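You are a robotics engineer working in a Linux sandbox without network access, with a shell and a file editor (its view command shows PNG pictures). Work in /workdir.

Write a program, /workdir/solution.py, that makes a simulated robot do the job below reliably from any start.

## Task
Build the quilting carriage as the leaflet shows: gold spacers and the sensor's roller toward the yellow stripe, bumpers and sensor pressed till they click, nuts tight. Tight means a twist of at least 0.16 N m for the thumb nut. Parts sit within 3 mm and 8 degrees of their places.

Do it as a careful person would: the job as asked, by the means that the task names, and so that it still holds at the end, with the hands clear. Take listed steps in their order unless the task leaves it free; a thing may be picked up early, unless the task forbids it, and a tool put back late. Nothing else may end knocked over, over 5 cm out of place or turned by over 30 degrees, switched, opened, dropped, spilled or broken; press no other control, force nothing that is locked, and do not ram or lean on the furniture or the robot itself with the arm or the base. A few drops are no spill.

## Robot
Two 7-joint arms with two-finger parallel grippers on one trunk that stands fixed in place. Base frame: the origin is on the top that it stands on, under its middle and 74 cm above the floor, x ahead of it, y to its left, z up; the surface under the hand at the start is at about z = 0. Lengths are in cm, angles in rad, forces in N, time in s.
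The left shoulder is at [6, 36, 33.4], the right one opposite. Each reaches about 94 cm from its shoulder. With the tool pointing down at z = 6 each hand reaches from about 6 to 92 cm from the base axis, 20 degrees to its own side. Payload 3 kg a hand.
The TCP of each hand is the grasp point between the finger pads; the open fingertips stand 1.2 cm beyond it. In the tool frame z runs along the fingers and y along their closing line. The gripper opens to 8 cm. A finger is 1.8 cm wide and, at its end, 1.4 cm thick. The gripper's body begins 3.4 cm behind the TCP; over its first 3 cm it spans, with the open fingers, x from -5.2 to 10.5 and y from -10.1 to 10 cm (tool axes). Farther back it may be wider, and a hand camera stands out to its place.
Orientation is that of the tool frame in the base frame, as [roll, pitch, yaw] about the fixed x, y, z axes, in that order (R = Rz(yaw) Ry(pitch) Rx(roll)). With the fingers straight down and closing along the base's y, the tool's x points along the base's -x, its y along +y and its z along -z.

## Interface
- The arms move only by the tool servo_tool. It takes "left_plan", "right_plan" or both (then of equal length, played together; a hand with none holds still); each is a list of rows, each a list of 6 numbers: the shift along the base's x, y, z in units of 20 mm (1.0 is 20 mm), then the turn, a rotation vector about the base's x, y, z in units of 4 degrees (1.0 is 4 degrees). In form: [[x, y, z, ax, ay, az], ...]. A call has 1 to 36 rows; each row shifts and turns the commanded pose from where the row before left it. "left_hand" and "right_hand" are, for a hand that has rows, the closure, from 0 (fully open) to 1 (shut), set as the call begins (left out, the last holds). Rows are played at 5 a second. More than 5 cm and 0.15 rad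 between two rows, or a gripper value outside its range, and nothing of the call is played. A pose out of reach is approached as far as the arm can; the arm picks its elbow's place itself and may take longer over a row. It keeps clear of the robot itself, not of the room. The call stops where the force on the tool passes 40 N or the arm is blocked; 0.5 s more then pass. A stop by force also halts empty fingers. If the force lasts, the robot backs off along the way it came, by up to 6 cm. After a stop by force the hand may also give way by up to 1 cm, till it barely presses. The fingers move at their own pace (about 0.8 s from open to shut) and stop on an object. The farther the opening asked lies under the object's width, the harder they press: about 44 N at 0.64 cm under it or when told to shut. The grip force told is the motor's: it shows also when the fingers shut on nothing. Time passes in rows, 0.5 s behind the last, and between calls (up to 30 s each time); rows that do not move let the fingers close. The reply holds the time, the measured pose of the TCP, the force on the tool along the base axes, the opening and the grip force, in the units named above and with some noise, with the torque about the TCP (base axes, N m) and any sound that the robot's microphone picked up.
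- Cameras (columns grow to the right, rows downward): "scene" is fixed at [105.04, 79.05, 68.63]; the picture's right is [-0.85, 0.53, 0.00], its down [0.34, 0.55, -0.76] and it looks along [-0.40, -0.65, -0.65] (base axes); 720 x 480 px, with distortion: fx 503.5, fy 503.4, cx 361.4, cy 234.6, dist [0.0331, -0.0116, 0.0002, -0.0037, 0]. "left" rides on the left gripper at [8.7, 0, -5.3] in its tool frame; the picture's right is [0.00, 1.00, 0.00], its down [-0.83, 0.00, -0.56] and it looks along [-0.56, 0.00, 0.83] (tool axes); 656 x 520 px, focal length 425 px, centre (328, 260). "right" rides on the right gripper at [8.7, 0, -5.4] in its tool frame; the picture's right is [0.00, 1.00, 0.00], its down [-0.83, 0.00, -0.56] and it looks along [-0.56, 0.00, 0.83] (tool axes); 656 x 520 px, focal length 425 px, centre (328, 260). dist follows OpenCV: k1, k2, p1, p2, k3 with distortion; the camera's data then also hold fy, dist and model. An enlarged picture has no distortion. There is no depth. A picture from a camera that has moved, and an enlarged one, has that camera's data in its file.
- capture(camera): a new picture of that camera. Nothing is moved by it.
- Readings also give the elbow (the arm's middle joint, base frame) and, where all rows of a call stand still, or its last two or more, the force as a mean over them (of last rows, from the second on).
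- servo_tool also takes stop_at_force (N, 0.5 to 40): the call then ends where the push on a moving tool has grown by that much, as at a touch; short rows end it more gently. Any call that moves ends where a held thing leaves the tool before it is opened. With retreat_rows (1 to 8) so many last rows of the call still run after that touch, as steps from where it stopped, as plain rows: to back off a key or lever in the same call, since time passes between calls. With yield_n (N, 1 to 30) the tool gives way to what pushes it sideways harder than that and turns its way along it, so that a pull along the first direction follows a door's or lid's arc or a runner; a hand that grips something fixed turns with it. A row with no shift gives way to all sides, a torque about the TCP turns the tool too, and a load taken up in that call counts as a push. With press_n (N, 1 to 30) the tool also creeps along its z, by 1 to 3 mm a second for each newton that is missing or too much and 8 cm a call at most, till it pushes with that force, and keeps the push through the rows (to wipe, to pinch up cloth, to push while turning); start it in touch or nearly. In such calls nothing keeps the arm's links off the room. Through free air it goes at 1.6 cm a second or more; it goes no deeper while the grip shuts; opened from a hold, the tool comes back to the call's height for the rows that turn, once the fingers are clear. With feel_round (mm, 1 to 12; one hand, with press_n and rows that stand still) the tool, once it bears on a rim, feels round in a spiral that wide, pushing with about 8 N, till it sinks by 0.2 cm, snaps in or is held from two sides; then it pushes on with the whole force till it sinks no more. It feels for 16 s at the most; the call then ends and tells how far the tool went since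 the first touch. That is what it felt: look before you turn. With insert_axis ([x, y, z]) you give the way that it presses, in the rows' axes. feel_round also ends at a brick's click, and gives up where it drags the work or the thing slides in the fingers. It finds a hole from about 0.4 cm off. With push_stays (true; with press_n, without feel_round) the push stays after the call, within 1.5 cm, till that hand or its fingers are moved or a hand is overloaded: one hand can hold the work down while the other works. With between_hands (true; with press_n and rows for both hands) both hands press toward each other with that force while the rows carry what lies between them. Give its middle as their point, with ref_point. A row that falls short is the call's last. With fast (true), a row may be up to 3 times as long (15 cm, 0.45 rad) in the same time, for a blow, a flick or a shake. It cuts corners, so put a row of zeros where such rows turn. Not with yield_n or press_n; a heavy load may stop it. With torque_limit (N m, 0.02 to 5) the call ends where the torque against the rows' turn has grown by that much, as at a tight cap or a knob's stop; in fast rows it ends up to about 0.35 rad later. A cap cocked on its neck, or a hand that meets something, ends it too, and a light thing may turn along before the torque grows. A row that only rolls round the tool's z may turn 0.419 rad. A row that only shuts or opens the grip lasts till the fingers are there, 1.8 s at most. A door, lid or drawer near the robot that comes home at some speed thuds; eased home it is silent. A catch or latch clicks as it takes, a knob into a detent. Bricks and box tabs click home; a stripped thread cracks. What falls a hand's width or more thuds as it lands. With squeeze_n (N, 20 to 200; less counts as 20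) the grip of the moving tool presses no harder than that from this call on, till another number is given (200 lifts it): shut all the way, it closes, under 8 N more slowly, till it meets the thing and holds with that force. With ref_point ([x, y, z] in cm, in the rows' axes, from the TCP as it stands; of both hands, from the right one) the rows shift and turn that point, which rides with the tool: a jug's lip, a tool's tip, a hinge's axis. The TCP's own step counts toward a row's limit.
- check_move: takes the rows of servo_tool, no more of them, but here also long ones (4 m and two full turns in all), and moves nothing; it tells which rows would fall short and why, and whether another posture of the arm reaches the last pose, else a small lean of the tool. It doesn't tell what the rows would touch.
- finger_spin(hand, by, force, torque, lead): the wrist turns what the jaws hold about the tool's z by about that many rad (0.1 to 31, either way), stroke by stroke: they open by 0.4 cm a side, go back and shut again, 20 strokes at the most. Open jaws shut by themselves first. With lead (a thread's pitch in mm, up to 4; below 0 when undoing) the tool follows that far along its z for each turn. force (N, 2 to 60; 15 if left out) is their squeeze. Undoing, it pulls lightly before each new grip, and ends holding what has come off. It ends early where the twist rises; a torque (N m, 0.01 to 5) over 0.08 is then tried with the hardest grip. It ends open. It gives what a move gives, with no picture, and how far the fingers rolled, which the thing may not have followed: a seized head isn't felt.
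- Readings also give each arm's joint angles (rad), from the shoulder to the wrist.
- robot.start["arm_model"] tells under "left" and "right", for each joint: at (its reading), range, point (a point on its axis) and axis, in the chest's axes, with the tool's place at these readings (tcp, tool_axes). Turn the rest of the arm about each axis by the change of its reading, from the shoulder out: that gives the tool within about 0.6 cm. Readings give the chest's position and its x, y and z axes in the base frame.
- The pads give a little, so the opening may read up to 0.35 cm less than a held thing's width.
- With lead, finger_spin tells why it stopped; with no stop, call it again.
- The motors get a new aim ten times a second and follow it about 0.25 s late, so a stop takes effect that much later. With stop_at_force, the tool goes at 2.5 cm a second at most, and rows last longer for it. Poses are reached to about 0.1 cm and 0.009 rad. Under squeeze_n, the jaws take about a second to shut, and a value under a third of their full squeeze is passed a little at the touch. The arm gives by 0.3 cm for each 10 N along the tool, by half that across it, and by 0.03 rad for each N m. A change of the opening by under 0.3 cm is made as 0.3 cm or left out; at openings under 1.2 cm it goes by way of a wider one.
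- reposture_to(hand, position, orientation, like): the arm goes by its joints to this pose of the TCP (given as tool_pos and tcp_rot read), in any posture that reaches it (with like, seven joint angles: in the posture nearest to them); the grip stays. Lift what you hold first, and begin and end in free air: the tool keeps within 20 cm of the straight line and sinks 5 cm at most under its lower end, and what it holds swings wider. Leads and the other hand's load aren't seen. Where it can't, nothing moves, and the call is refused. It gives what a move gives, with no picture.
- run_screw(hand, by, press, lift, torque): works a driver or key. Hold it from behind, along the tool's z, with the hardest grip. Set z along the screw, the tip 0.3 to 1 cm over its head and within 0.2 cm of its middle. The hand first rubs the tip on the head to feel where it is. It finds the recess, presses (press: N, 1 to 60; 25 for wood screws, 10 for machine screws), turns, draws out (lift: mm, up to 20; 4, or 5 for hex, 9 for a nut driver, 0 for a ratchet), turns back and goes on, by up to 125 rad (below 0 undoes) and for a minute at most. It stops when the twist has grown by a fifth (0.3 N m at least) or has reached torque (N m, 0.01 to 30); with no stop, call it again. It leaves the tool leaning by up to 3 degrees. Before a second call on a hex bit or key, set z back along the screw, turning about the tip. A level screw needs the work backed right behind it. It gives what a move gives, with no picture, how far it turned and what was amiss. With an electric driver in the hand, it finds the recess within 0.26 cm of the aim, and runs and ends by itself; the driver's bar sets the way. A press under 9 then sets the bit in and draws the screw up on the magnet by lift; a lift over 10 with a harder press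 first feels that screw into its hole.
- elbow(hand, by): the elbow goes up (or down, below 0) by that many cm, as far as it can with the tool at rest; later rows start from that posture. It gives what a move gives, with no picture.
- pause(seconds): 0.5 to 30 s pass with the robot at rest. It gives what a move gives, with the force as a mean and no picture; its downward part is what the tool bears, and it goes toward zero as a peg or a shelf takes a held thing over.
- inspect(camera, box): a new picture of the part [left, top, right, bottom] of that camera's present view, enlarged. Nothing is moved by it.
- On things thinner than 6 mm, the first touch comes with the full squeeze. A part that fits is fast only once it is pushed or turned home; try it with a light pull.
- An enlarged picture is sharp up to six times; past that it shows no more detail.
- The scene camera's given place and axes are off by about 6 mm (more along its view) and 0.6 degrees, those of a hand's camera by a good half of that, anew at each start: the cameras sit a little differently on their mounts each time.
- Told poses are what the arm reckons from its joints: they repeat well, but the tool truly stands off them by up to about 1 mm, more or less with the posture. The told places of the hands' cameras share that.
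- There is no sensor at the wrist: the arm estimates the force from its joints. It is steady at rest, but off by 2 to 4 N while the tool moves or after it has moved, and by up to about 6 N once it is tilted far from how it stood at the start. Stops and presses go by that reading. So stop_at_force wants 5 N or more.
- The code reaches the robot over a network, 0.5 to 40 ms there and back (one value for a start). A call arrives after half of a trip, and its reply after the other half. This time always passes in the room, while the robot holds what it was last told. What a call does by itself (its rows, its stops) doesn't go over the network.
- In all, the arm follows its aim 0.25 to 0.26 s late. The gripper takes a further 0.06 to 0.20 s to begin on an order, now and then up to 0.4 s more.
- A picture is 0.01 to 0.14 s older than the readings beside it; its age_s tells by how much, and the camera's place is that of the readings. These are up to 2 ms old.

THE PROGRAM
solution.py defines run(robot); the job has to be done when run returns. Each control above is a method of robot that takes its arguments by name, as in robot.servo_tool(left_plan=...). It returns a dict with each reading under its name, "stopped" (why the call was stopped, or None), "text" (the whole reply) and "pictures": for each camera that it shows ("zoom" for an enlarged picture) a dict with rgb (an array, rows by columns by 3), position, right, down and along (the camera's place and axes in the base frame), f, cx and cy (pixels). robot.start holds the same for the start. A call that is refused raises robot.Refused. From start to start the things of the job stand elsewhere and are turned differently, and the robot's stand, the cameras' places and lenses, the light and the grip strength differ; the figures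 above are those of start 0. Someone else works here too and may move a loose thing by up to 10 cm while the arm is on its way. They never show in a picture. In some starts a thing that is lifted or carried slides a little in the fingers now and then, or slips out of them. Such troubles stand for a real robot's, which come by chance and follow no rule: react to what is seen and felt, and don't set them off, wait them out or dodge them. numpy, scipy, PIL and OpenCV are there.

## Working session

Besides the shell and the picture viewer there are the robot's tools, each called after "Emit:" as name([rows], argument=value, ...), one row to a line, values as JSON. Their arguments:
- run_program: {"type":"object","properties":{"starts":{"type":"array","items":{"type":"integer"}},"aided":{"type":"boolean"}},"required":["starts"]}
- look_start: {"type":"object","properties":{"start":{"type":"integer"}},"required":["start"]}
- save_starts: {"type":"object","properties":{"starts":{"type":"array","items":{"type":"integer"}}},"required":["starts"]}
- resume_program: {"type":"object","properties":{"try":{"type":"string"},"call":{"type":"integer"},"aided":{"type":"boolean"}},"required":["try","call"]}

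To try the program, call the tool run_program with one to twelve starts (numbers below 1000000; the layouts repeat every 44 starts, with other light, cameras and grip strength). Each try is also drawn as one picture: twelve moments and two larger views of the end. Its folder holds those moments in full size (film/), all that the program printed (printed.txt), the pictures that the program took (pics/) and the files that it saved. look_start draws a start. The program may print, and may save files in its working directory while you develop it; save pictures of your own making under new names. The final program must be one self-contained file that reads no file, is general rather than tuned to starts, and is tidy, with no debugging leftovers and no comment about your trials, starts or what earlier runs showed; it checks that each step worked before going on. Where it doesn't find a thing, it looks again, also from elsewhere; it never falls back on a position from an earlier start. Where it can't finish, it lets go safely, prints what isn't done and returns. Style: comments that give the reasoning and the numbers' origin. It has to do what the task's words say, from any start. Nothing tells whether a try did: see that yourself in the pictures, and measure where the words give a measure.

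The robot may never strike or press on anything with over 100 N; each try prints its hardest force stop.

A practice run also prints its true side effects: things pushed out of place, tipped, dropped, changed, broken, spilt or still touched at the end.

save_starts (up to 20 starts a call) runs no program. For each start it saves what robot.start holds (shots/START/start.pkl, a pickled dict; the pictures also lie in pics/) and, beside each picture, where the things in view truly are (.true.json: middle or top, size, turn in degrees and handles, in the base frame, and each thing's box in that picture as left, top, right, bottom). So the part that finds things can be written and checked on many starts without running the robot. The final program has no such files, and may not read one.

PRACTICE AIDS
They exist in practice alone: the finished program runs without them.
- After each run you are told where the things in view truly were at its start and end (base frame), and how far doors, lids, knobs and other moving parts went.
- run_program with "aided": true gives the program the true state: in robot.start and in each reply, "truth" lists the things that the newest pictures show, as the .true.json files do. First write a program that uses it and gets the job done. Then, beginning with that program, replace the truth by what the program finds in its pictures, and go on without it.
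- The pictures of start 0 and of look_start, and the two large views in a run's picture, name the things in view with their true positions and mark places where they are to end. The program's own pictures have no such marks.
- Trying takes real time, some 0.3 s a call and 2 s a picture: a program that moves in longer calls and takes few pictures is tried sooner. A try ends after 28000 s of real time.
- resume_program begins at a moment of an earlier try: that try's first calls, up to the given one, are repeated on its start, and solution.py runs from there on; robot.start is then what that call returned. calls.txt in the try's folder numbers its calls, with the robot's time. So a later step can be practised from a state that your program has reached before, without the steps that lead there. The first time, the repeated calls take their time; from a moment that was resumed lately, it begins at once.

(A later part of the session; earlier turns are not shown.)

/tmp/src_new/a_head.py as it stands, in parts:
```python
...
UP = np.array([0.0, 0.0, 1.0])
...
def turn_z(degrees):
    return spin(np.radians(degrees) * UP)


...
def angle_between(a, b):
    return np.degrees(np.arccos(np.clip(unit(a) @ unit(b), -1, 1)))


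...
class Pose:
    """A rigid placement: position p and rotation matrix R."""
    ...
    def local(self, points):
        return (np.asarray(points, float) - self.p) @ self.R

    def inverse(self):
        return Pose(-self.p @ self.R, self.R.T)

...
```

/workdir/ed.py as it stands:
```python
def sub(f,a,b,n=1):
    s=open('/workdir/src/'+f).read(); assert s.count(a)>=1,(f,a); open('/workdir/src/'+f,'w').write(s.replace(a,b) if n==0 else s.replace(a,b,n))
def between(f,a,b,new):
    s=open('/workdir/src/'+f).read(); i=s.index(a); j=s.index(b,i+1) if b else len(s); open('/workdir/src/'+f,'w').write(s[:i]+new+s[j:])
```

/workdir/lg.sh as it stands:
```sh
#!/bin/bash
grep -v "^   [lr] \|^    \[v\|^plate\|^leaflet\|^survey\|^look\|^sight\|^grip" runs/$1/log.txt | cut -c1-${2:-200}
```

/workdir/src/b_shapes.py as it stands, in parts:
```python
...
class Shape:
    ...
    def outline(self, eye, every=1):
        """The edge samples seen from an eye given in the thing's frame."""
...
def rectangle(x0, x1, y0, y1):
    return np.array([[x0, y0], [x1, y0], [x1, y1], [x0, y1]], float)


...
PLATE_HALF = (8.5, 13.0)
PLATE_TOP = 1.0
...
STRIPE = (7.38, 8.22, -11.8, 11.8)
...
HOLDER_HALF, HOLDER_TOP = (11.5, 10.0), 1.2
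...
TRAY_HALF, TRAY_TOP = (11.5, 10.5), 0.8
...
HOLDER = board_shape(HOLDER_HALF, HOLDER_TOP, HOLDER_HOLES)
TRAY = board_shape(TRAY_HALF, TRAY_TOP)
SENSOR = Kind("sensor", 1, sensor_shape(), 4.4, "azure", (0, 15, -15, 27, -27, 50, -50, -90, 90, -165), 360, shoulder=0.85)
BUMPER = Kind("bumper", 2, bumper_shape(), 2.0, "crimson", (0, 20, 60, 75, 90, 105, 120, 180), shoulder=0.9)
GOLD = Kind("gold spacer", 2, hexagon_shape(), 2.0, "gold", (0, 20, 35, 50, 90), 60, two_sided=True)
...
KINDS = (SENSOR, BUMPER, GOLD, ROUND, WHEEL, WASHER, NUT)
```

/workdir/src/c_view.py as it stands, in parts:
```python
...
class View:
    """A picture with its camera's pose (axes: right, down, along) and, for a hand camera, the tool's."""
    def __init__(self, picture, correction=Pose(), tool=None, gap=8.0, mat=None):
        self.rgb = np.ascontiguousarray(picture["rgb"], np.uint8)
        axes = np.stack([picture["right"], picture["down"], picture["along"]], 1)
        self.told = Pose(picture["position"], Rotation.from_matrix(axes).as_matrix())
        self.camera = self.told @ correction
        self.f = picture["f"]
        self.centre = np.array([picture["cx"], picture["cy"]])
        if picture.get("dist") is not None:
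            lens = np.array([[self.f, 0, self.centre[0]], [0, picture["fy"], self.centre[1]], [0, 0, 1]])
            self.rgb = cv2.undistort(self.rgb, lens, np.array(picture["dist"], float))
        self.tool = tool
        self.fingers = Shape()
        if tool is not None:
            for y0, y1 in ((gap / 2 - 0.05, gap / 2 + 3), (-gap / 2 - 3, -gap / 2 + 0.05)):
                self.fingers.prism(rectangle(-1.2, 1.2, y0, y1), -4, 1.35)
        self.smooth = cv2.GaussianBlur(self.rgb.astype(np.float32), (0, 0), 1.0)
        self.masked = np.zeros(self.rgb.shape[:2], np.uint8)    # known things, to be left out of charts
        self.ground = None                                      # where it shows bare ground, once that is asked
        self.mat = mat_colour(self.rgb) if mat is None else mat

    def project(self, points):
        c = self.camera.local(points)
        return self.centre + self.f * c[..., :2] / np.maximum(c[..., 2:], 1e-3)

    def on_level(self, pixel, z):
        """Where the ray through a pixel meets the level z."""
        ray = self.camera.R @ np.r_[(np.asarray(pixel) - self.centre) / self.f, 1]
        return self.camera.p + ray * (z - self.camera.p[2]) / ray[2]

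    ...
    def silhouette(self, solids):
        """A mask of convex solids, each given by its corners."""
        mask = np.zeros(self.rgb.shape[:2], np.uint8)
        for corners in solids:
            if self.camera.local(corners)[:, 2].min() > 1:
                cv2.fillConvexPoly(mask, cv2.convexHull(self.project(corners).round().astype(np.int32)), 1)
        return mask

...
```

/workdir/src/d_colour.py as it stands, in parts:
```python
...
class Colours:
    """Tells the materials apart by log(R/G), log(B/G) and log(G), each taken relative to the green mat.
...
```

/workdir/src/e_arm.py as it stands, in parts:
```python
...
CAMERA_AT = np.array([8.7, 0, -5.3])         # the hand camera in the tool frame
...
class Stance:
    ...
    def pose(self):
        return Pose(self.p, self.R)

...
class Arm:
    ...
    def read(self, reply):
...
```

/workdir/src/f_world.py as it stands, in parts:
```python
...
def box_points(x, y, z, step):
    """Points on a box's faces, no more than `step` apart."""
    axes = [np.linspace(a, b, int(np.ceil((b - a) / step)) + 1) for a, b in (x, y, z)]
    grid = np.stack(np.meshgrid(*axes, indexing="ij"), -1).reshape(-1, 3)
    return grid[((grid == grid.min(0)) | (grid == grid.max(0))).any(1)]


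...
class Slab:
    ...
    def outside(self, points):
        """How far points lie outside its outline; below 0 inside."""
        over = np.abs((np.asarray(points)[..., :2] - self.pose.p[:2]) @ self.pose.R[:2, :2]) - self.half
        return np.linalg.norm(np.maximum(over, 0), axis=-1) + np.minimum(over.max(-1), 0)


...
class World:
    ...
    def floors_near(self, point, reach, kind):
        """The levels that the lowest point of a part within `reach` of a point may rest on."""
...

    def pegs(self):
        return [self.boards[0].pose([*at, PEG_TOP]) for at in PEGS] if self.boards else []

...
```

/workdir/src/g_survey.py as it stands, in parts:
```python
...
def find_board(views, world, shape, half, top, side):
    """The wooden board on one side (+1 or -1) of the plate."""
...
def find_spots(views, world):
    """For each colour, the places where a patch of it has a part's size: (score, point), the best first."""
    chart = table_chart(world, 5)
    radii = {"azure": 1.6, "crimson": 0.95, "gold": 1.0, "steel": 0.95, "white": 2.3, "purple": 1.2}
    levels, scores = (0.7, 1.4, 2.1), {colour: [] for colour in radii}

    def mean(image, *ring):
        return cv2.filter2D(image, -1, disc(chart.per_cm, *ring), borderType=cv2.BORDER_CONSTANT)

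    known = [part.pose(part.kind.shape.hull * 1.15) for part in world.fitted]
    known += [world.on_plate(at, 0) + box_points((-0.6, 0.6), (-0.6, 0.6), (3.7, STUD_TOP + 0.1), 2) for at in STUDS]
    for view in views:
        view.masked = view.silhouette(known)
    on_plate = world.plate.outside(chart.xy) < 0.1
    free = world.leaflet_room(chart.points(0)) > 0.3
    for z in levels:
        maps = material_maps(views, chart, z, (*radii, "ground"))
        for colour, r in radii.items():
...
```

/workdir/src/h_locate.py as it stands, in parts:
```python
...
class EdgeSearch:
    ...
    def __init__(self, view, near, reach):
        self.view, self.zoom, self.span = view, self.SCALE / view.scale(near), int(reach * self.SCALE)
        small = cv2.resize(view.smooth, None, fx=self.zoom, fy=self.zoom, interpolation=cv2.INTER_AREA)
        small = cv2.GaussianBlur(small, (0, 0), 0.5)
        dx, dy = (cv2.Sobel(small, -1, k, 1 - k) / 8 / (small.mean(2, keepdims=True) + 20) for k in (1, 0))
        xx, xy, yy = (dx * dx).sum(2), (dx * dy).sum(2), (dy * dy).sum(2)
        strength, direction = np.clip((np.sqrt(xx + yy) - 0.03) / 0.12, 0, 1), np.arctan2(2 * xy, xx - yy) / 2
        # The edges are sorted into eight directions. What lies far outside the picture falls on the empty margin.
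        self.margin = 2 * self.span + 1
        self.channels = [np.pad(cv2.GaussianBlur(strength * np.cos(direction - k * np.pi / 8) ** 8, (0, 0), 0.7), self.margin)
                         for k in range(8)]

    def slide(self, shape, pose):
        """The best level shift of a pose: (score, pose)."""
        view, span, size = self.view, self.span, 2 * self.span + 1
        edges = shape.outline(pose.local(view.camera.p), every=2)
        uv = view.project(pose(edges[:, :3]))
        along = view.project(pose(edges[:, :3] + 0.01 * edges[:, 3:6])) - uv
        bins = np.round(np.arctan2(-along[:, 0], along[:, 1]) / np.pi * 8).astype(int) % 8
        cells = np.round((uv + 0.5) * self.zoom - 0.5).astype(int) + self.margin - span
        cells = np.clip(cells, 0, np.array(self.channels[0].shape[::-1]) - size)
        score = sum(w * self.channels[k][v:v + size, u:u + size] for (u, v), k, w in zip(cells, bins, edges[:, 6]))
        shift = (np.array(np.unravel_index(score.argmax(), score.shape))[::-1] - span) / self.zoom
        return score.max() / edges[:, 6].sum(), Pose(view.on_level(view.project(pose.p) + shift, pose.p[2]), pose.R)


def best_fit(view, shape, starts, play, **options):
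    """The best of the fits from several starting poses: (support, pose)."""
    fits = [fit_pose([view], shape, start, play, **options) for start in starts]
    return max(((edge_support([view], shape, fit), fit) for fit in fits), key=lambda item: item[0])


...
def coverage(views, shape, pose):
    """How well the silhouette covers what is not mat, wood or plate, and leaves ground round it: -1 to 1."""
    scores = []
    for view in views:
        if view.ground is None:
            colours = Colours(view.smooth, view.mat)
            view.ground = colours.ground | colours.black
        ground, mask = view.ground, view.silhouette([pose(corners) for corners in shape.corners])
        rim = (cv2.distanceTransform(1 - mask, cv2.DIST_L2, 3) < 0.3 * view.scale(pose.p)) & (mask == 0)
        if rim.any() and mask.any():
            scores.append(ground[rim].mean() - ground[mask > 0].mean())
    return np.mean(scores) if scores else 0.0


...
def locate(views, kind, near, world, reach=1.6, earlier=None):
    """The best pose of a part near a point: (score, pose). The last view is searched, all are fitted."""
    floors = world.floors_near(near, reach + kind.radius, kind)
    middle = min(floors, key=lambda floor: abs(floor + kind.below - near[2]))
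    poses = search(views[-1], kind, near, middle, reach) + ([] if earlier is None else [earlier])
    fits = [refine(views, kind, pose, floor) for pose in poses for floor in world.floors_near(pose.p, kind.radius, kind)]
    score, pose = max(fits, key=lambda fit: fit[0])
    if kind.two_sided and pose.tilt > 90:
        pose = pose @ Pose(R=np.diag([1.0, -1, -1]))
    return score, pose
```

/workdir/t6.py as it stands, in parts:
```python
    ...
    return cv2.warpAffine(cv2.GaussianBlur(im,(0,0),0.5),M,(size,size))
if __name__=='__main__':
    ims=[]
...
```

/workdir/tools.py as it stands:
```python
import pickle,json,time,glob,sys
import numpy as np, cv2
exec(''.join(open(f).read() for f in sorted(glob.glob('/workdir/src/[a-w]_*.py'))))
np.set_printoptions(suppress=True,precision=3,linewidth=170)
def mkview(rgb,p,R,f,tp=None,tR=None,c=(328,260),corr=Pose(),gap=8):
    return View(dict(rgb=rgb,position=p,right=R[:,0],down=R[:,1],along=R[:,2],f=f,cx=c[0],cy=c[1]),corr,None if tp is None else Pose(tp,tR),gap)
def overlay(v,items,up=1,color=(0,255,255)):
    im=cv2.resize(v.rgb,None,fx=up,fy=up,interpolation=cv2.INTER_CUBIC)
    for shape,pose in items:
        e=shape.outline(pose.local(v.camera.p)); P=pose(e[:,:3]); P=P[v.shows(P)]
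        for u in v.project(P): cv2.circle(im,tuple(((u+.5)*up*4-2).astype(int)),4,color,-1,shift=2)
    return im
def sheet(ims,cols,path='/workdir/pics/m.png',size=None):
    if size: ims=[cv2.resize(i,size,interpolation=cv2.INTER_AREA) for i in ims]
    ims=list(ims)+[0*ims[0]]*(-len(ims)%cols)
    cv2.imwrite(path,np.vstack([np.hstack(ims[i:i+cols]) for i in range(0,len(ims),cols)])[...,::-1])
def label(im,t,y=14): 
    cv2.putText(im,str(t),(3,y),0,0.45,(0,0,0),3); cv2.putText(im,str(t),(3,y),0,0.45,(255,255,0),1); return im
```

```bash
cd /workdir && python3 - <<'E'
from ed import *
sub('h_locate.py','''                         for k in range(8)]

''','''                         for k in range(8)]
        # A board's edge is stronger than dull steel's, so where the ground is known, a part's middle should not be on it.
        filled = np.zeros_like(strength) if view.ground is None else cv2.resize(1 - view.ground.astype(np.float32), strength.shape[::-1])
        self.filled = np.pad(cv2.GaussianBlur(filled, (0, 0), 0.4 * self.SCALE), self.margin)

    def window(self, image, pixel):
        """The values of a channel for all shifts of a pixel of the picture."""
        size = 2 * self.span + 1
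        u, v = np.clip(np.round((pixel + 0.5) * self.zoom - 0.5).astype(int) + self.margin - self.span, 0, np.array(image.shape[::-1]) - size)
        return image[v:v + size, u:u + size]

''')
between('h_locate.py','    def window(self','def best_fit','''    def slide(self, shape, pose):
        """The best level shift of a pose: (score, pose)."""
        view, span, size = self.view, self.span, 2 * self.span + 1
        edges = shape.outline(pose.local(view.camera.p), every=2)
        uv, middle = view.project(pose(edges[:, :3])), view.project(pose.p)
        along = view.project(pose(edges[:, :3] + 0.01 * edges[:, 3:6])) - uv
        bins = np.round(np.arctan2(-along[:, 0], along[:, 1]) / np.pi * 8).astype(int) % 8
        cells = np.round((np.vstack([uv, middle]) + 0.5) * self.zoom - 0.5).astype(int) + self.margin - span
        cells = np.clip(cells, 0, np.array(self.filled.shape[::-1]) - size)
        terms = zip(cells, [self.channels[k] for k in bins] + [self.filled], np.r_[edges[:, 6] / edges[:, 6].sum(), 0.3])
        score = sum(weight * channel[v:v + size, u:u + size] for (u, v), channel, weight in terms)
        shift = (np.array(np.unravel_index(score.argmax(), score.shape))[::-1] - span) / self.zoom
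        return score.max(), Pose(view.on_level(middle + shift, pose.p[2]), pose.R)


''')
sub('h_locate.py','''        if view.ground is None:
            colours = Colours(view.smooth, view.mat)
            view.ground = colours.ground | colours.black
''','')
sub('h_locate.py','''    floors = world.floors_near(near, reach + kind.radius, kind)
''','''    colours = Colours(views[-1].smooth, views[-1].mat)
    plate = views[-1].silhouette([world.plate.pose(box_points(*zip(np.negative(PLATE_HALF), PLATE_HALF), (0, PLATE_TOP), 30))])
    views[-1].ground = colours.ground | (colours.black & (plate > 0))
    floors = world.floors_near(near, reach + kind.radius, kind)
''')
sub('b_shapes.py','(0, 20, 60, 75, 90, 105, 120, 180)','(0, 20, 44, 62, 76, 90, 105, 120, 180)')
E
sed -n '/def silhouette/,/return mask/p' src/c_view.py
cat > t11.py <<'E'
from tools import *
import re,os
def log(*a): pass
def load(run):
    d='/workdir/runs/'+run; L=open(d+'/log.txt').read().split('\n')
    cal=[np.array(re.findall(r'-?\d+\.\d*',l.split(']')[0]),float) for l in L if l.startswith('calib')]
    cal={'right':cal[0],'left':cal[1]}
    js=sorted(glob.glob(d+'/pics/*.json'),key=lambda f:int(os.path.basename(f).split('_')[0]))
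    def view(f,side,mat=None,gap=8):
        p=json.load(open(f)); p['rgb']=cv2.imread(f[:-4]+'png')[...,::-1]
        p['position']=np.array(p['position'])-cal[side][8]*UP
        v=View(p,Pose(cal[side][:3]),None,gap,mat)
        mount=Pose(CAMERA_AT,np.array([[0,1,0],[-.827,0,-.562],[-.562,0,.827]]).T)
        return View(p,Pose(cal[side][:3]),v.told@mount.inverse(),gap,mat)
    zs=[f for f in js if 'zoom' in f]; first=js.index(zs[0])
    wide=[(f,'left' if 'left' in f else 'right') for f in js[3:first]]
    tour=[view(f,s) for f,s in wide[-8:]]
    mats={s:np.median([view(f,s).mat for f,t in wide if t==s][:5],0) for s in cal}
    x=cal['left']; w=World(Pose([x[6],x[7],0],turn_z(x[9])))
    w.boards=[find_board(tour,w,HOLDER,HOLDER_HALF,HOLDER_TOP,1),find_board(tour,w,TRAY,TRAY_HALF,TRAY_TOP,-1)]
    looks=[]; side='left'; gap=8
    for i,l in enumerate(L):
        if re.match(r'   [lr] \d',l): side='left' if l[3]=='l' else 'right'; gap=float(l.split('gap')[1].split()[0])
        m=re.match(r'look (.*?) (-?\d\.\d+) \[(.*)\] (\d+) (\d)',l)
        if m:
            n=int(L[i+1].strip()[2:-1])
            looks.append(dict(n=n,kind=[k for k in KINDS if k.name==m[1]][0],score=float(m[2]),p=np.array(m[3].split(),float),tilt=int(m[4]),views=int(m[5]),view=lambda n=n,side=side,gap=gap:view(zs[n-1],side,mats[side],gap)))
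    return w,looks
if __name__=='__main__':
    ims=[]
    for arg in sys.argv[1:]:
        run,*ns=arg.split(','); w,looks=load(run)
        for l in looks:
            if (ns and str(l['n']) not in ns): continue
            v=l['view'](); near=v.on_level((328,260),min(l['p'][2],2.3))
            t=time.time(); s,p=locate([v],l['kind'],near,w,1.6)
            bad=np.linalg.norm(p.p-l['p'])>0.3 or abs(p.tilt-l['tilt'])>8 or s<l['score']-0.12
            if ns or bad:
                print(run,l['n'],l['kind'].name,'was',l['score'],l['p'],l['tilt'],l['views'],'now',round(s,2),p.p.round(2),round(p.tilt),round(time.time()-t,1),flush=True)
                ims.append(label(overlay(v,[(l['kind'].shape,p)]),f"{run} {l['n']} {s:.2f}"))
    sheet(ims[:20],4,size=(328,260))
E
python3 t11.py 021_start44,34,35,36,37,38,39,40 021_start3,10,11,12,13
```

```text
    def silhouette(self, solids):
        """A mask of convex solids, each given by its corners."""
        mask = np.zeros(self.rgb.shape[:2], np.uint8)
        for corners in solids:
            if self.camera.local(corners)[:, 2].min() > 1:
                cv2.fillConvexPoly(mask, cv2.convexHull(self.project(corners).round().astype(np.int32)), 1)
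        return mask
021_start44 34 round spacer was 0.58 [ 67.16 -23.86   1.82] 88 1 now 1.13 [ 69.   -23.02   1.  ] 90 0.3
021_start44 35 round spacer was 0.55 [ 68.14 -23.24   1.82] 88 2 now 0.98 [ 69.07 -22.64   1.02] 88 0.2
021_start44 36 round spacer was 0.49 [ 68.52 -23.36   1.12] 51 3 now 0.7 [ 68.72 -23.03   0.6 ] 0 0.2
021_start44 37 round spacer was 0.67 [ 67.49 -23.09   1.84] 85 1 now 1.1 [ 68.98 -22.93   1.03] 86 0.2
021_start44 38 round spacer was 0.6 [ 69.3  -23.25   1.  ] 90 2 now 0.69 [ 68.76 -23.04   0.92] 23 0.2
021_start44 39 round spacer was 0.94 [ 69.07 -23.01   1.04] 89 3 now 1.26 [ 69.02 -22.99   1.  ] 89 0.2
021_start44 40 round spacer was 1.04 [ 69.08 -23.02   1.01] 89 1 now 1.13 [ 69.   -23.     1.01] 89 0.4
021_start3 10 bumper was 1.11 [50.93 61.13  1.54] 28 1 now 1.28 [50.97 61.24  1.34] 45 0.3
021_start3 11 bumper was 1.07 [51.11 61.07  1.03] 92 1 now 1.28 [51.06 61.21  1.34] 45 0.3
021_start3 12 bumper was 1.04 [50.98 61.15  1.55] 26 1 now 1.29 [51.08 61.16  1.34] 45 0.3
021_start3 13 bumper was 1.05 [51.13 61.07  1.03] 93 1 now 1.29 [51.05 61.2   1.35] 45 0.3
```

View /workdir/pics/m.png

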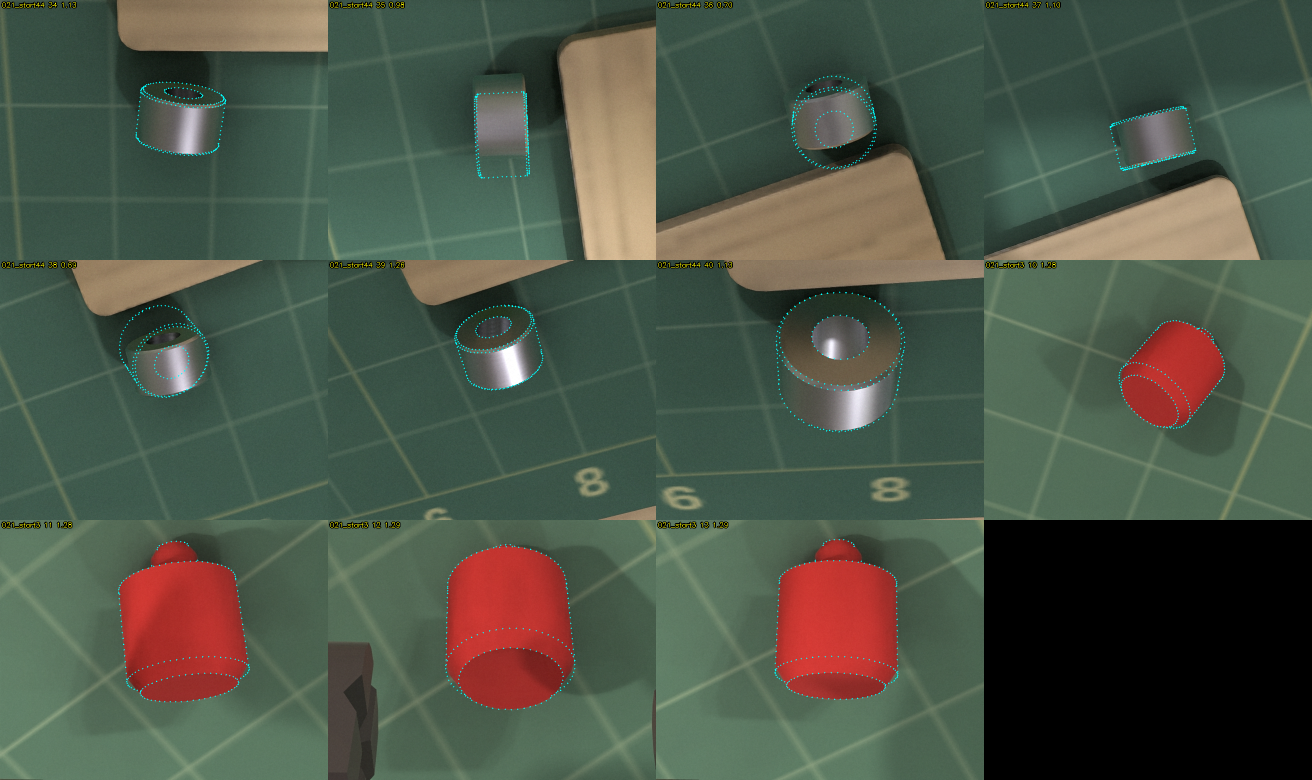

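```bash
cd /workdir && python3 - <<'E'
from ed import *
between('h_locate.py','    best = []\n','def coverage','''    best = []
    for score, tilt, pose in found:
        rivals = [other.axis for t, other in best if t == tilt]
        rivals += [-axis for axis in rivals if kind.two_sided]
        if score > 0.6 * found[0][0] and len(rivals) < 3 + 2 * kind.two_sided and all(angle_between(pose.axis, axis) > 25 for axis in rivals):
            best.append((tilt, pose))
    return [pose for rank, (tilt, pose) in enumerate(best) if rank < 12 or tilt == 0]


''')
E
python3 t11.py 021_start44,34,35,36,37,38,39,40 | cut -c1-150; python3 t11.py 021_start44 021_start7 021_start25 021_start11 021_start20 021_start32 021_start42 | cut -c1-150
```

```text
021_start44 34 round spacer was 0.58 [ 67.16 -23.86   1.82] 88 1 now 1.13 [ 69.   -23.02   1.  ] 90 0.3
021_start44 35 round spacer was 0.55 [ 68.14 -23.24   1.82] 88 2 now 0.98 [ 69.07 -22.64   1.02] 88 0.3
021_start44 36 round spacer was 0.49 [ 68.52 -23.36   1.12] 51 3 now 1.12 [ 69.13 -23.07   1.  ] 90 0.3
021_start44 37 round spacer was 0.67 [ 67.49 -23.09   1.84] 85 1 now 1.1 [ 68.98 -22.93   1.03] 86 0.3
021_start44 38 round spacer was 0.6 [ 69.3  -23.25   1.  ] 90 2 now 1.16 [ 69.02 -23.     1.  ] 90 0.3
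021_start44 39 round spacer was 0.94 [ 69.07 -23.01   1.04] 89 3 now 1.26 [ 69.02 -22.99   1.  ] 89 0.3
021_start44 40 round spacer was 1.04 [ 69.08 -23.02   1.01] 89 1 now 1.08 [ 69.   -23.03   1.  ] 90 0.6
021_start44 34 round spacer was 0.58 [ 67.16 -23.86   1.82] 88 1 now 1.13 [ 69.   -23.02   1.  ] 90 0.3
021_start44 35 round spacer was 0.55 [ 68.14 -23.24   1.82] 88 2 now 0.98 [ 69.07 -22.64   1.02] 88 0.3
021_start44 36 round spacer was 0.49 [ 68.52 -23.36   1.12] 51 3 now 1.12 [ 69.13 -23.07   1.  ] 90 0.3
021_start44 37 round spacer was 0.67 [ 67.49 -23.09   1.84] 85 1 now 1.1 [ 68.98 -22.93   1.03] 86 0.3
021_start44 38 round spacer was 0.6 [ 69.3  -23.25   1.  ] 90 2 now 1.16 [ 69.02 -23.     1.  ] 90 0.3
021_start7 25 gold spacer was 0.4 [64.34  3.09  0.92] 20 1 now 0.79 [63.67  4.54  2.1 ] 77 0.8
021_start7 26 gold spacer was 0.56 [63.48  3.75  2.12] 89 2 now 0.76 [63.77  4.83  1.16] 90 0.5
021_start7 27 gold spacer was 0.33 [64.23  2.42  0.6 ] 0 3 now 0.48 [63.7   3.29  1.01] 90 0.8
021_start7 85 thumb nut was 0.62 [42.3  34.48  1.41] 75 1 now 0.68 [43.24 35.06  2.56] 93 0.4
021_start7 86 thumb nut was 0.48 [41.72 34.47  1.41] 75 2 now 0.62 [43.84 33.86  1.42] 69 0.4
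021_start7 87 thumb nut was 0.41 [43.82 33.1   1.42] 70 3 now 0.65 [43.79 33.6   1.42] 70 0.3
021_start7 96 thumb nut was 0.61 [59.32  7.05  2.42] 108 1 now 0.62 [58.02  6.91  2.35] 91 0.6
021_start7 97 thumb nut was 0.46 [56.79  6.05  2.34] 90 2 now 0.61 [58.28  7.89  2.42] 72 0.5
021_start25 3 sensor was 1.31 [49.85 47.26  2.07] 2 1 now 1.09 [49.98 47.29  2.06] 0 0.8
021_start25 9 bumper was 1.43 [48.19 11.71  1.91] 180 1 now 0.95 [48.29 11.6   1.91] 180 0.7
021_start25 28 gold spacer was 0.1 [ 50.8  -11.23   2.01] 50 1 now 0.13 [50.45 -9.46  2.06] 54 0.5
021_start11 94 thumb nut was 0.53 [68.82 50.26  2.62] 71 1 now 0.55 [68.36 50.41  2.62] 70 0.4
021_start20 86 thumb nut was 1.02 [50.53 21.91  5.36] 20 1 now 0.55 [49.1  23.33  2.42] 71 0.7
021_start20 87 thumb nut was 0.83 [50.81 21.96  5.97] 0 2 now 0.5 [52.31 23.35  2.35] 89 0.5
021_start20 88 thumb nut was 1.08 [50.6  21.9   5.98] 0 1 now 0.51 [52.23 22.41  2.27] 22 0.6
021_start32 54 wheel was 0.18 [ 34.16 -19.06   1.98] 34 1 now 0.14 [ 33.79 -18.72   2.44] 86 0.4
021_start42 1 sensor was 1.04 [61.81 26.61  2.05] 0 1 now 1.19 [61.55 26.45  2.05] 0 1.0
021_start42 3 sensor was 1.28 [61.67 26.35  2.07] 0 1 now 1.03 [61.57 26.51  2.1 ] 9 1.0
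```

View /workdir/pics/m.png

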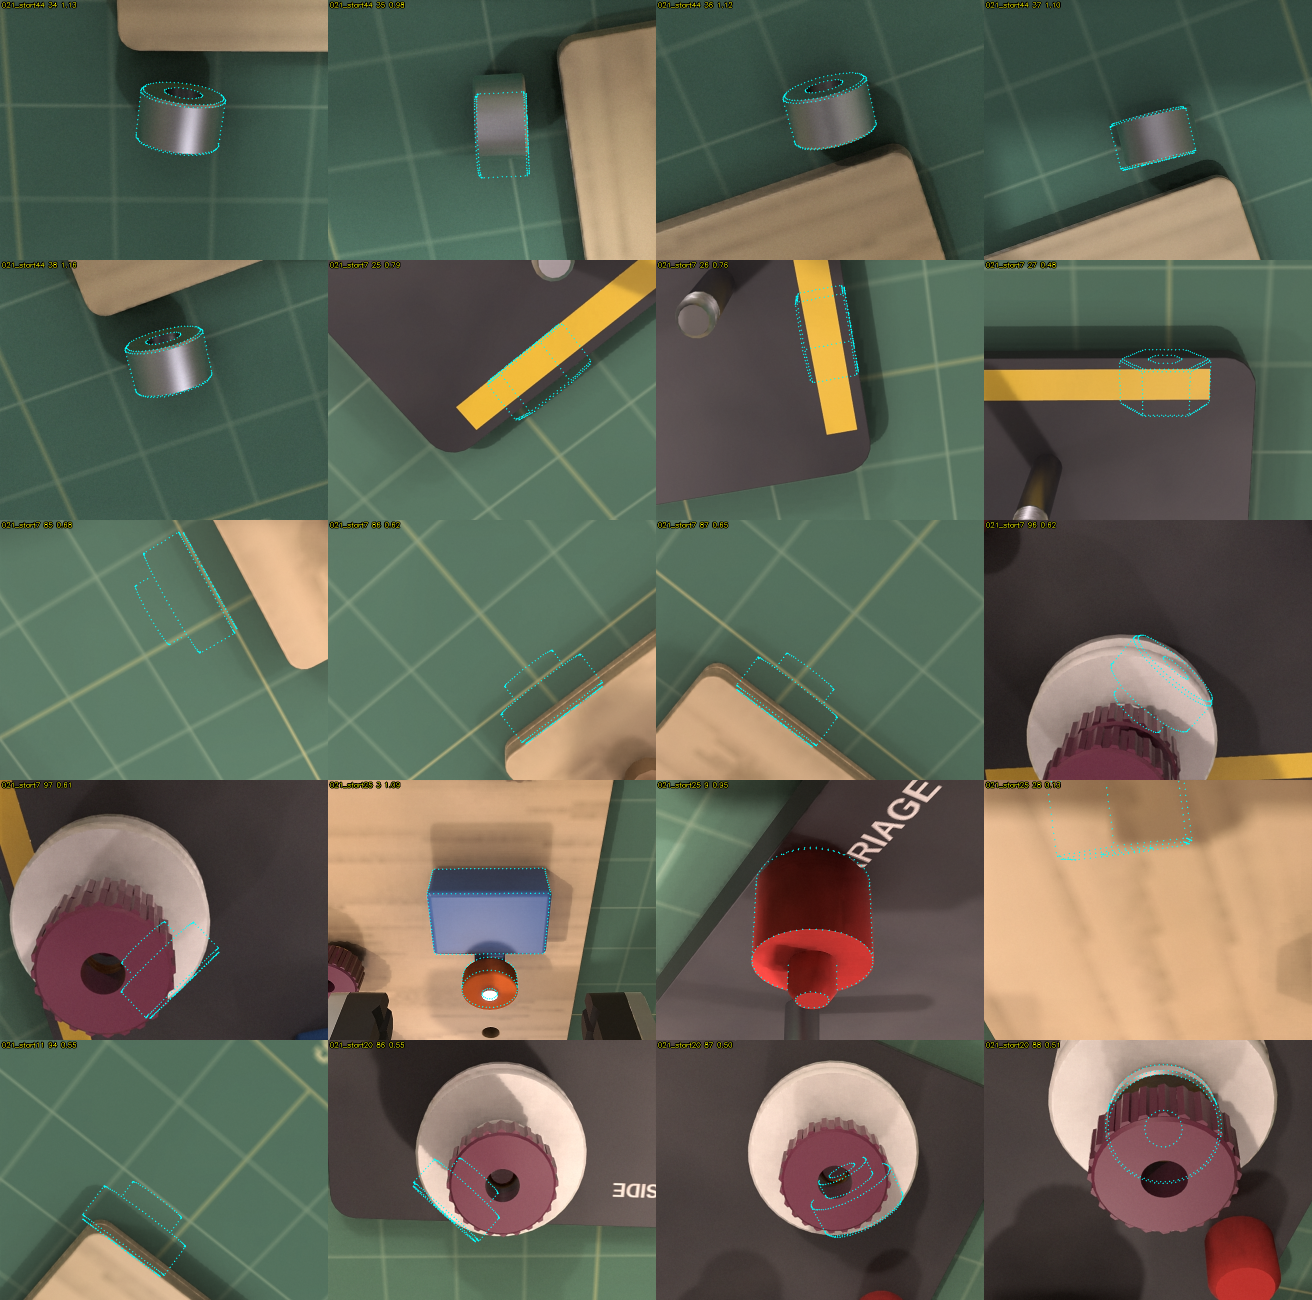

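```bash
cd /workdir && grep -h "^survey" runs/021_start7/log.txt | head -1 | cut -c1-900; python3 - <<'E'
from ed import *
between('h_locate.py','    plate = views[-1].silhouette','    floors = world.floors_near','''    views[-1].ground = colours.ground
    if world.plate.outside(near) < reach + kind.radius:
        views[-1].ground = colours.ground | colours.black | (colours.yellow & (views[-1].silhouette(world.stripe()) > 0))
''')
sub('f_world.py','''    def pegs(self):''','''    def stripe(self):
        """The corners of the plate's yellow stripe and 2.5 mm round it, in short pieces."""
        x0, x1, y0, y1 = STRIPE
        return [self.plate.pose(np.c_[rectangle(x0 - 0.25, x1 + 0.25, y - 0.25, y + 2.25), [PLATE_TOP] * 4]) for y in np.linspace(y0, y1 - 2, 12)]

    def pegs(self):''')
sub('g_survey.py','''    known = [part.pose(part.kind.shape.hull * 1.15) for part in world.fitted]''','''    known = world.stripe() + [part.pose(part.kind.shape.hull * 1.15) for part in world.fitted]''')
E
cat > t12.py <<'E'
from t11 import *
import collections
S=collections.defaultdict(list)
for run in sys.argv[1:]:
    w,looks=load(run)
    for l in looks:
        v=l['view'](); near=v.on_level((328,260),min(l['p'][2],2.3))
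        s,p=locate([v],l['kind'],near,w,1.6)
        m=v.silhouette([p(c) for c in l['kind'].shape.corners])
        S[l['kind'].name,l['score']>0.75].append((round(v.ground[m>0].mean(),2),round(s,2)))
for k in sorted(S): print(k,len(S[k]),[(float(a),float(b)) for a,b in sorted(S[k])[-7:]],'min score',min(x[1] for x in S[k]))
E
python3 t12.py 021_start44 021_start7 021_start25 021_start11 021_start32 021_start42
```

```text
survey [('sens', 0.64, [50.0, 47.0]), ('bump', 0.99, [69.0, 28.0]), ('bump', 0.99, [70.0, 57.0]), ('gold', 0.99, [42.0, 5.0]), ('gold', 0.98, [71.0, 14.0]), ('gold', 0.46, [64.0, 3.0]), ('gold', 0.46, [64.0, 25.0]), ('roun', 0.86, [42.0, 17.0]), ('roun', 0.84, [40.0, 10.0]), ('roun', 0.53, [27.0, -7.0]), ('roun', 0.4, [31.0, 37.0]), ('whee', 0.97, [32.0, -11.0]), ('whee', 0.97, [51.0, -21.0]), ('whee', 0.95, [68.0, -13.0]), ('whee', 0.95, [72.0, -4.0]), ('whee', 0.31, [27.0, 38.0]), ('wash', 0.84, [64.0, 34.0]), ('wash', 0.83, [59.0, 35.0]), ('wash', 0.83, [53.0, 34.0]), ('wash', 0.81, [48.0, 34.0]), ('wash', 0.43, [42.0, 17.0]), ('wash', 0.42, [40.0, 10.0]), ('thum', 0.93, [63.0, 55.0]), ('thum', 0.93, [42.0, 34.0]), ('thum', 0.8, [59.0, 40.0]), ('thum', 0.69, [53.0, 40.0])]
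('bumper', False) 1 [(1.0, 0.42)] min score 0.42
('bumper', True) 72 [(0.02, 1.37), (0.03, 1.24), (0.03, 1.27), (0.03, 1.33), (0.03, 1.34), (0.03, 1.35), (0.03, 1.36)] min score 1.17
('gold spacer', False) 4 [(0.99, 0.34), (1.0, 0.13), (1.0, 0.53), (1.0, 0.59)] min score 0.13
('gold spacer', True) 27 [(0.19, 1.37), (0.19, 1.38), (0.19, 1.39), (0.2, 1.32), (0.21, 1.29), (0.21, 1.37), (0.24, 1.38)] min score 1.29
('round spacer', False) 5 [(0.28, 1.1), (0.37, 0.98), (0.37, 1.16), (0.4, 1.12), (0.4, 1.13)] min score 0.98
('round spacer', True) 32 [(0.45, 1.21), (0.45, 1.26), (0.45, 1.26), (0.45, 1.26), (0.46, 1.24), (0.48, 1.19), (0.51, 1.08)] min score 1.08
('sensor', True) 13 [(0.01, 1.23), (0.01, 1.25), (0.01, 1.27), (0.01, 1.28), (0.01, 1.29), (0.02, 1.19), (0.05, 1.03)] min score 1.03
('thumb nut', False) 8 [(0.06, 0.61), (0.06, 0.62), (0.92, 0.65), (0.93, 0.62), (0.94, 0.68), (0.98, 0.55), (1.0, 0.63)] min score 0.55
('thumb nut', True) 55 [(0.05, 1.34), (0.05, 1.35), (0.05, 1.37), (0.05, 1.39), (0.06, 1.24), (0.06, 1.26), (0.06, 1.36)] min score 1.2
('washer', True) 40 [(0.2, 1.4), (0.21, 1.38), (0.21, 1.39), (0.21, 1.39), (0.22, 1.38), (0.22, 1.38), (0.22, 1.39)] min score 1.29
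('wheel', False) 1 [(1.0, 0.14)] min score 0.14
('wheel', True) 71 [(0.12, 1.34), (0.13, 1.27), (0.13, 1.27), (0.13, 1.29), (0.13, 1.35), (0.13, 1.35), (0.17, 1.34)] min score 1.19
```

```bash
cd /workdir && grep -h "^survey\|^leaflet\|^plate 0.9.*  0\.  \]" runs/021_start7/log.txt | head -7 | cut -c1-600; for s in 25 11 32; do echo "# $s"; grep -h "^survey\|^leaflet" runs/021_start$s/log.txt | cut -c1-520; done
```

```text
leaflet 1.8 [35.96 15.42  0.  ] 3.0
survey [('sens', 0.64, [50.0, 47.0]), ('bump', 0.99, [69.0, 28.0]), ('bump', 0.99, [70.0, 57.0]), ('gold', 0.99, [42.0, 5.0]), ('gold', 0.98, [71.0, 14.0]), ('gold', 0.46, [64.0, 3.0]), ('gold', 0.46, [64.0, 25.0]), ('roun', 0.86, [42.0, 17.0]), ('roun', 0.84, [40.0, 10.0]), ('roun', 0.53, [27.0, -7.0]), ('roun', 0.4, [31.0, 37.0]), ('whee', 0.97, [32.0, -11.0]), ('whee', 0.97, [51.0, -21.0]), ('whee', 0.95, [68.0, -13.0]), ('whee', 0.95, [72.0, -4.0]), ('whee', 0.31, [27.0, 38.0]), ('wash', 0.84, [64.0, 34.0]), ('wash', 0.83, [59.0, 35.0]), ('wash', 0.83, [53.0, 34.0]), ('wash', 0.81, [48.0, 
leaflet 1.88 [35.84 15.92  0.  ] 3.1
survey [('bump', 1.0, [74.0, 23.0]), ('bump', 0.98, [70.0, 57.0]), ('gold', 0.96, [71.0, 14.0]), ('gold', 0.48, [64.0, 4.0]), ('gold', 0.47, [64.0, 25.0]), ('gold', 0.46, [42.0, 5.0]), ('roun', 0.88, [40.0, 10.0]), ('roun', 0.85, [42.0, 17.0]), ('roun', 0.55, [30.0, -11.0]), ('roun', 0.39, [49.0, 11.0]), ('whee', 0.96, [68.0, -13.0]), ('whee', 0.96, [51.0, -21.0]), ('whee', 0.95, [72.0, -3.0]), ('wash', 0.85, [48.0, 35.0]), ('wash', 0.85, [59.0, 35.0]), ('wash', 0.84, [53.0, 34.0]), ('wash', 0.83, [64.0, 34.0]), ('wash', 0.44, [40.0, 10.0]), ('wash', 0.42, [42.0, 17.0]), ('thum', 0.96, [63.0, 
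plate 0.97 [55.85 13.99  0.  ] 0.14
leaflet 1.86 [35.71 16.42  0.  ] 3.1
survey [('gold', 0.97, [42.0, 5.0]), ('gold', 0.49, [42.0, 64.0]), ('gold', 0.46, [64.0, 25.0]), ('roun', 0.86, [40.0, 10.0]), ('roun', 0.85, [42.0, 17.0]), ('roun', 0.48, [25.0, 38.0]), ('roun', 0.45, [49.0, 17.0]), ('whee', 0.97, [32.0, -11.0]), ('whee', 0.97, [72.0, -4.0]), ('whee', 0.95, [51.0, -21.0]), ('whee', 0.93, [68.0, -13.0]), ('wash', 0.88, [59.0, 35.0]), ('wash', 0.87, [53.0, 34.0]), ('wash', 0.86, [48.0, 34.0]), ('wash', 0.84, [64.0, 34.0]), ('wash', 0.43, [40.0, 10.0]), ('wash', 0.42, [42.0, 17.0]), ('thum', 0.93, [63.0, 55.0]), ('thum', 0.84, [42.0, 34.0]), ('thum', 0.82, [59.0
# 25
leaflet 1.97 [35.17 12.83  0.  ] -2.8
survey [('sens', 0.62, [50.0, 47.0]), ('bump', 1.0, [41.0, 28.0]), ('bump', 0.99, [61.0, 59.0]), ('gold', 1.0, [33.0, -14.0]), ('gold', 0.91, [50.0, -12.0]), ('gold', 0.46, [64.0, 26.0]), ('gold', 0.46, [64.0, 4.0]), ('roun', 0.84, [47.0, -20.0]), ('roun', 0.69, [71.0, -19.0]), ('roun', 0.4, [28.0, -9.0]), ('roun', 0.33, [35.0, -6.0]), ('whee', 0.97, [53.0, -20.0]), ('whee', 0.96, [57.0, -34.0]), ('whee', 0.96, [71.0, 13.0]), ('whee', 0.95, [63.0, -25.0]), ('whee', 0.38, [26.0, -10.0]), ('wash', 0.83, [53.0, 34.0])
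leaflet 1.94 [35.04 12.85  0.  ] -2.8
survey [('bump', 0.99, [61.0, 59.0]), ('bump', 0.97, [48.0, 12.0]), ('gold', 1.0, [33.0, -13.0]), ('gold', 0.98, [50.0, -12.0]), ('gold', 0.47, [64.0, 25.0]), ('gold', 0.46, [64.0, 4.0]), ('roun', 0.87, [47.0, -20.0]), ('roun', 0.75, [71.0, -19.0]), ('roun', 0.46, [51.0, 24.0]), ('roun', 0.38, [58.0, 27.0]), ('whee', 0.97, [54.0, -21.0]), ('whee', 0.96, [71.0, 13.0]), ('whee', 0.95, [63.0, -25.0]), ('whee', 0.95, [57.0, -34.0]), ('wash', 0.87, [64.0, 34.0]), ('wash', 0.86, [59.0, 34.0]), ('wash', 0.82, [53.0, 34.0]
leaflet 1.88 [35.42 13.34  0.  ] -2.7
survey [('gold', 1.0, [33.0, -13.0]), ('gold', 0.99, [59.0, -16.0]), ('gold', 0.44, [63.0, 25.0]), ('gold', 0.44, [64.0, 4.0]), ('roun', 0.84, [47.0, -19.0]), ('roun', 0.71, [71.0, -19.0]), ('roun', 0.46, [30.0, 36.0]), ('roun', 0.42, [25.0, -9.0]), ('whee', 0.97, [53.0, -20.0]), ('whee', 0.96, [57.0, -34.0]), ('whee', 0.95, [63.0, -25.0]), ('whee', 0.95, [71.0, 13.0]), ('whee', 0.42, [26.0, 37.0]), ('whee', 0.33, [26.0, -9.0]), ('wash', 0.8, [59.0, 34.0]), ('wash', 0.8, [53.0, 34.0]), ('wash', 0.78, [64.0, 34.0]),
leaflet 1.78 [35.49 13.87  0.  ] -2.8
survey [('roun', 0.84, [58.0, -4.0]), ('roun', 0.45, [32.0, -8.0]), ('roun', 0.41, [28.0, -8.0]), ('whee', 0.97, [53.0, -20.0]), ('whee', 0.96, [57.0, -34.0]), ('whee', 0.96, [63.0, -25.0]), ('whee', 0.94, [71.0, 13.0]), ('wash', 0.82, [59.0, 34.0]), ('wash', 0.81, [53.0, 34.0]), ('wash', 0.81, [64.0, 34.0]), ('wash', 0.81, [48.0, 34.0]), ('wash', 0.42, [58.0, -4.0]), ('thum', 0.97, [43.0, 48.0]), ('thum', 0.83, [53.0, 40.0]), ('thum', 0.81, [59.0, 40.0]), ('thum', 0.49, [70.0, 42.0])]
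leaflet 1.98 [35.11 13.02  0.  ] -2.6
survey [('thum', 0.85, [54.0, -13.0])]
# 11
leaflet 1.89 [34.12 12.35  0.  ] 1.8
survey [('sens', 0.66, [50.0, 47.0]), ('bump', 1.0, [67.0, 29.0]), ('bump', 1.0, [70.0, 30.0]), ('gold', 1.0, [70.0, -26.0]), ('gold', 0.87, [42.0, 21.0]), ('gold', 0.46, [64.0, 24.0]), ('gold', 0.46, [64.0, 3.0]), ('roun', 0.88, [32.0, -12.0]), ('roun', 0.86, [59.0, -14.0]), ('roun', 0.43, [29.0, -10.0]), ('roun', 0.39, [25.0, 34.0]), ('whee', 0.97, [46.0, -9.0]), ('whee', 0.97, [51.0, -21.0]), ('whee', 0.97, [57.0, -31.0]), ('whee', 0.96, [72.0, 6.0]), ('whee', 0.36, [26.0, -11.0]), ('wash', 0.84, [58.0, 34.0]), 
leaflet 1.88 [33.69 12.9   0.  ] 1.6
survey [('whee', 0.97, [46.0, -9.0]), ('whee', 0.97, [51.0, -21.0]), ('whee', 0.8, [57.0, -30.0]), ('wash', 0.85, [64.0, 34.0]), ('wash', 0.85, [58.0, 34.0]), ('wash', 0.84, [47.0, 34.0]), ('wash', 0.84, [53.0, 34.0]), ('thum', 0.92, [70.0, 51.0]), ('thum', 0.89, [67.0, 45.0]), ('thum', 0.84, [59.0, 40.0]), ('thum', 0.83, [53.0, 40.0])]
leaflet 1.79 [34.25 12.72  0.  ] 1.4
survey []
leaflet 1.82 [33.75 13.22  0.  ] 1.4
survey []
leaflet 1.88 [33.75 13.22  0.  ] 1.4
survey []
leaflet 1.86 [34.25 12.72  0.  ] 1.4
survey []
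leaflet 1.79 [34.25 12.72  0.  ] 2.4
survey []
leaflet 1.86 [33.75 13.22  0.  ] 1.4
survey []
leaflet 1.86 [34.25 13.22  0.  ] 2.4
survey []
# 32
leaflet 1.89 [35.63 11.99  0.  ] -7.1
survey [('sens', 0.63, [50.0, 47.0]), ('bump', 1.0, [71.0, 44.0]), ('bump', 0.98, [41.0, 48.0]), ('gold', 0.97, [49.0, -14.0]), ('gold', 0.76, [41.0, 1.0]), ('gold', 0.5, [53.0, 47.0]), ('gold', 0.46, [64.0, 25.0]), ('roun', 0.8, [74.0, -4.0]), ('roun', 0.79, [74.0, -16.0]), ('roun', 0.32, [49.0, 16.0]), ('roun', 0.3, [29.0, -9.0]), ('whee', 0.96, [51.0, -3.0]), ('whee', 0.96, [71.0, 4.0]), ('whee', 0.96, [51.0, -21.0]), ('whee', 0.95, [34.0, -20.0]), ('wash', 0.81, [59.0, 34.0]), ('wash', 0.8, [53.0, 34.0]), ('was
leaflet 1.92 [35.55 12.    0.  ] -7.0
survey [('whee', 0.97, [29.0, -17.0]), ('wash', 0.83, [59.0, 34.0]), ('wash', 0.82, [64.0, 34.0]), ('wash', 0.81, [53.0, 35.0]), ('wash', 0.81, [48.0, 34.0]), ('thum', 0.9, [69.0, 50.0]), ('thum', 0.86, [53.0, 40.0]), ('thum', 0.85, [59.0, 40.0]), ('thum', 0.79, [57.0, 53.0])]
```

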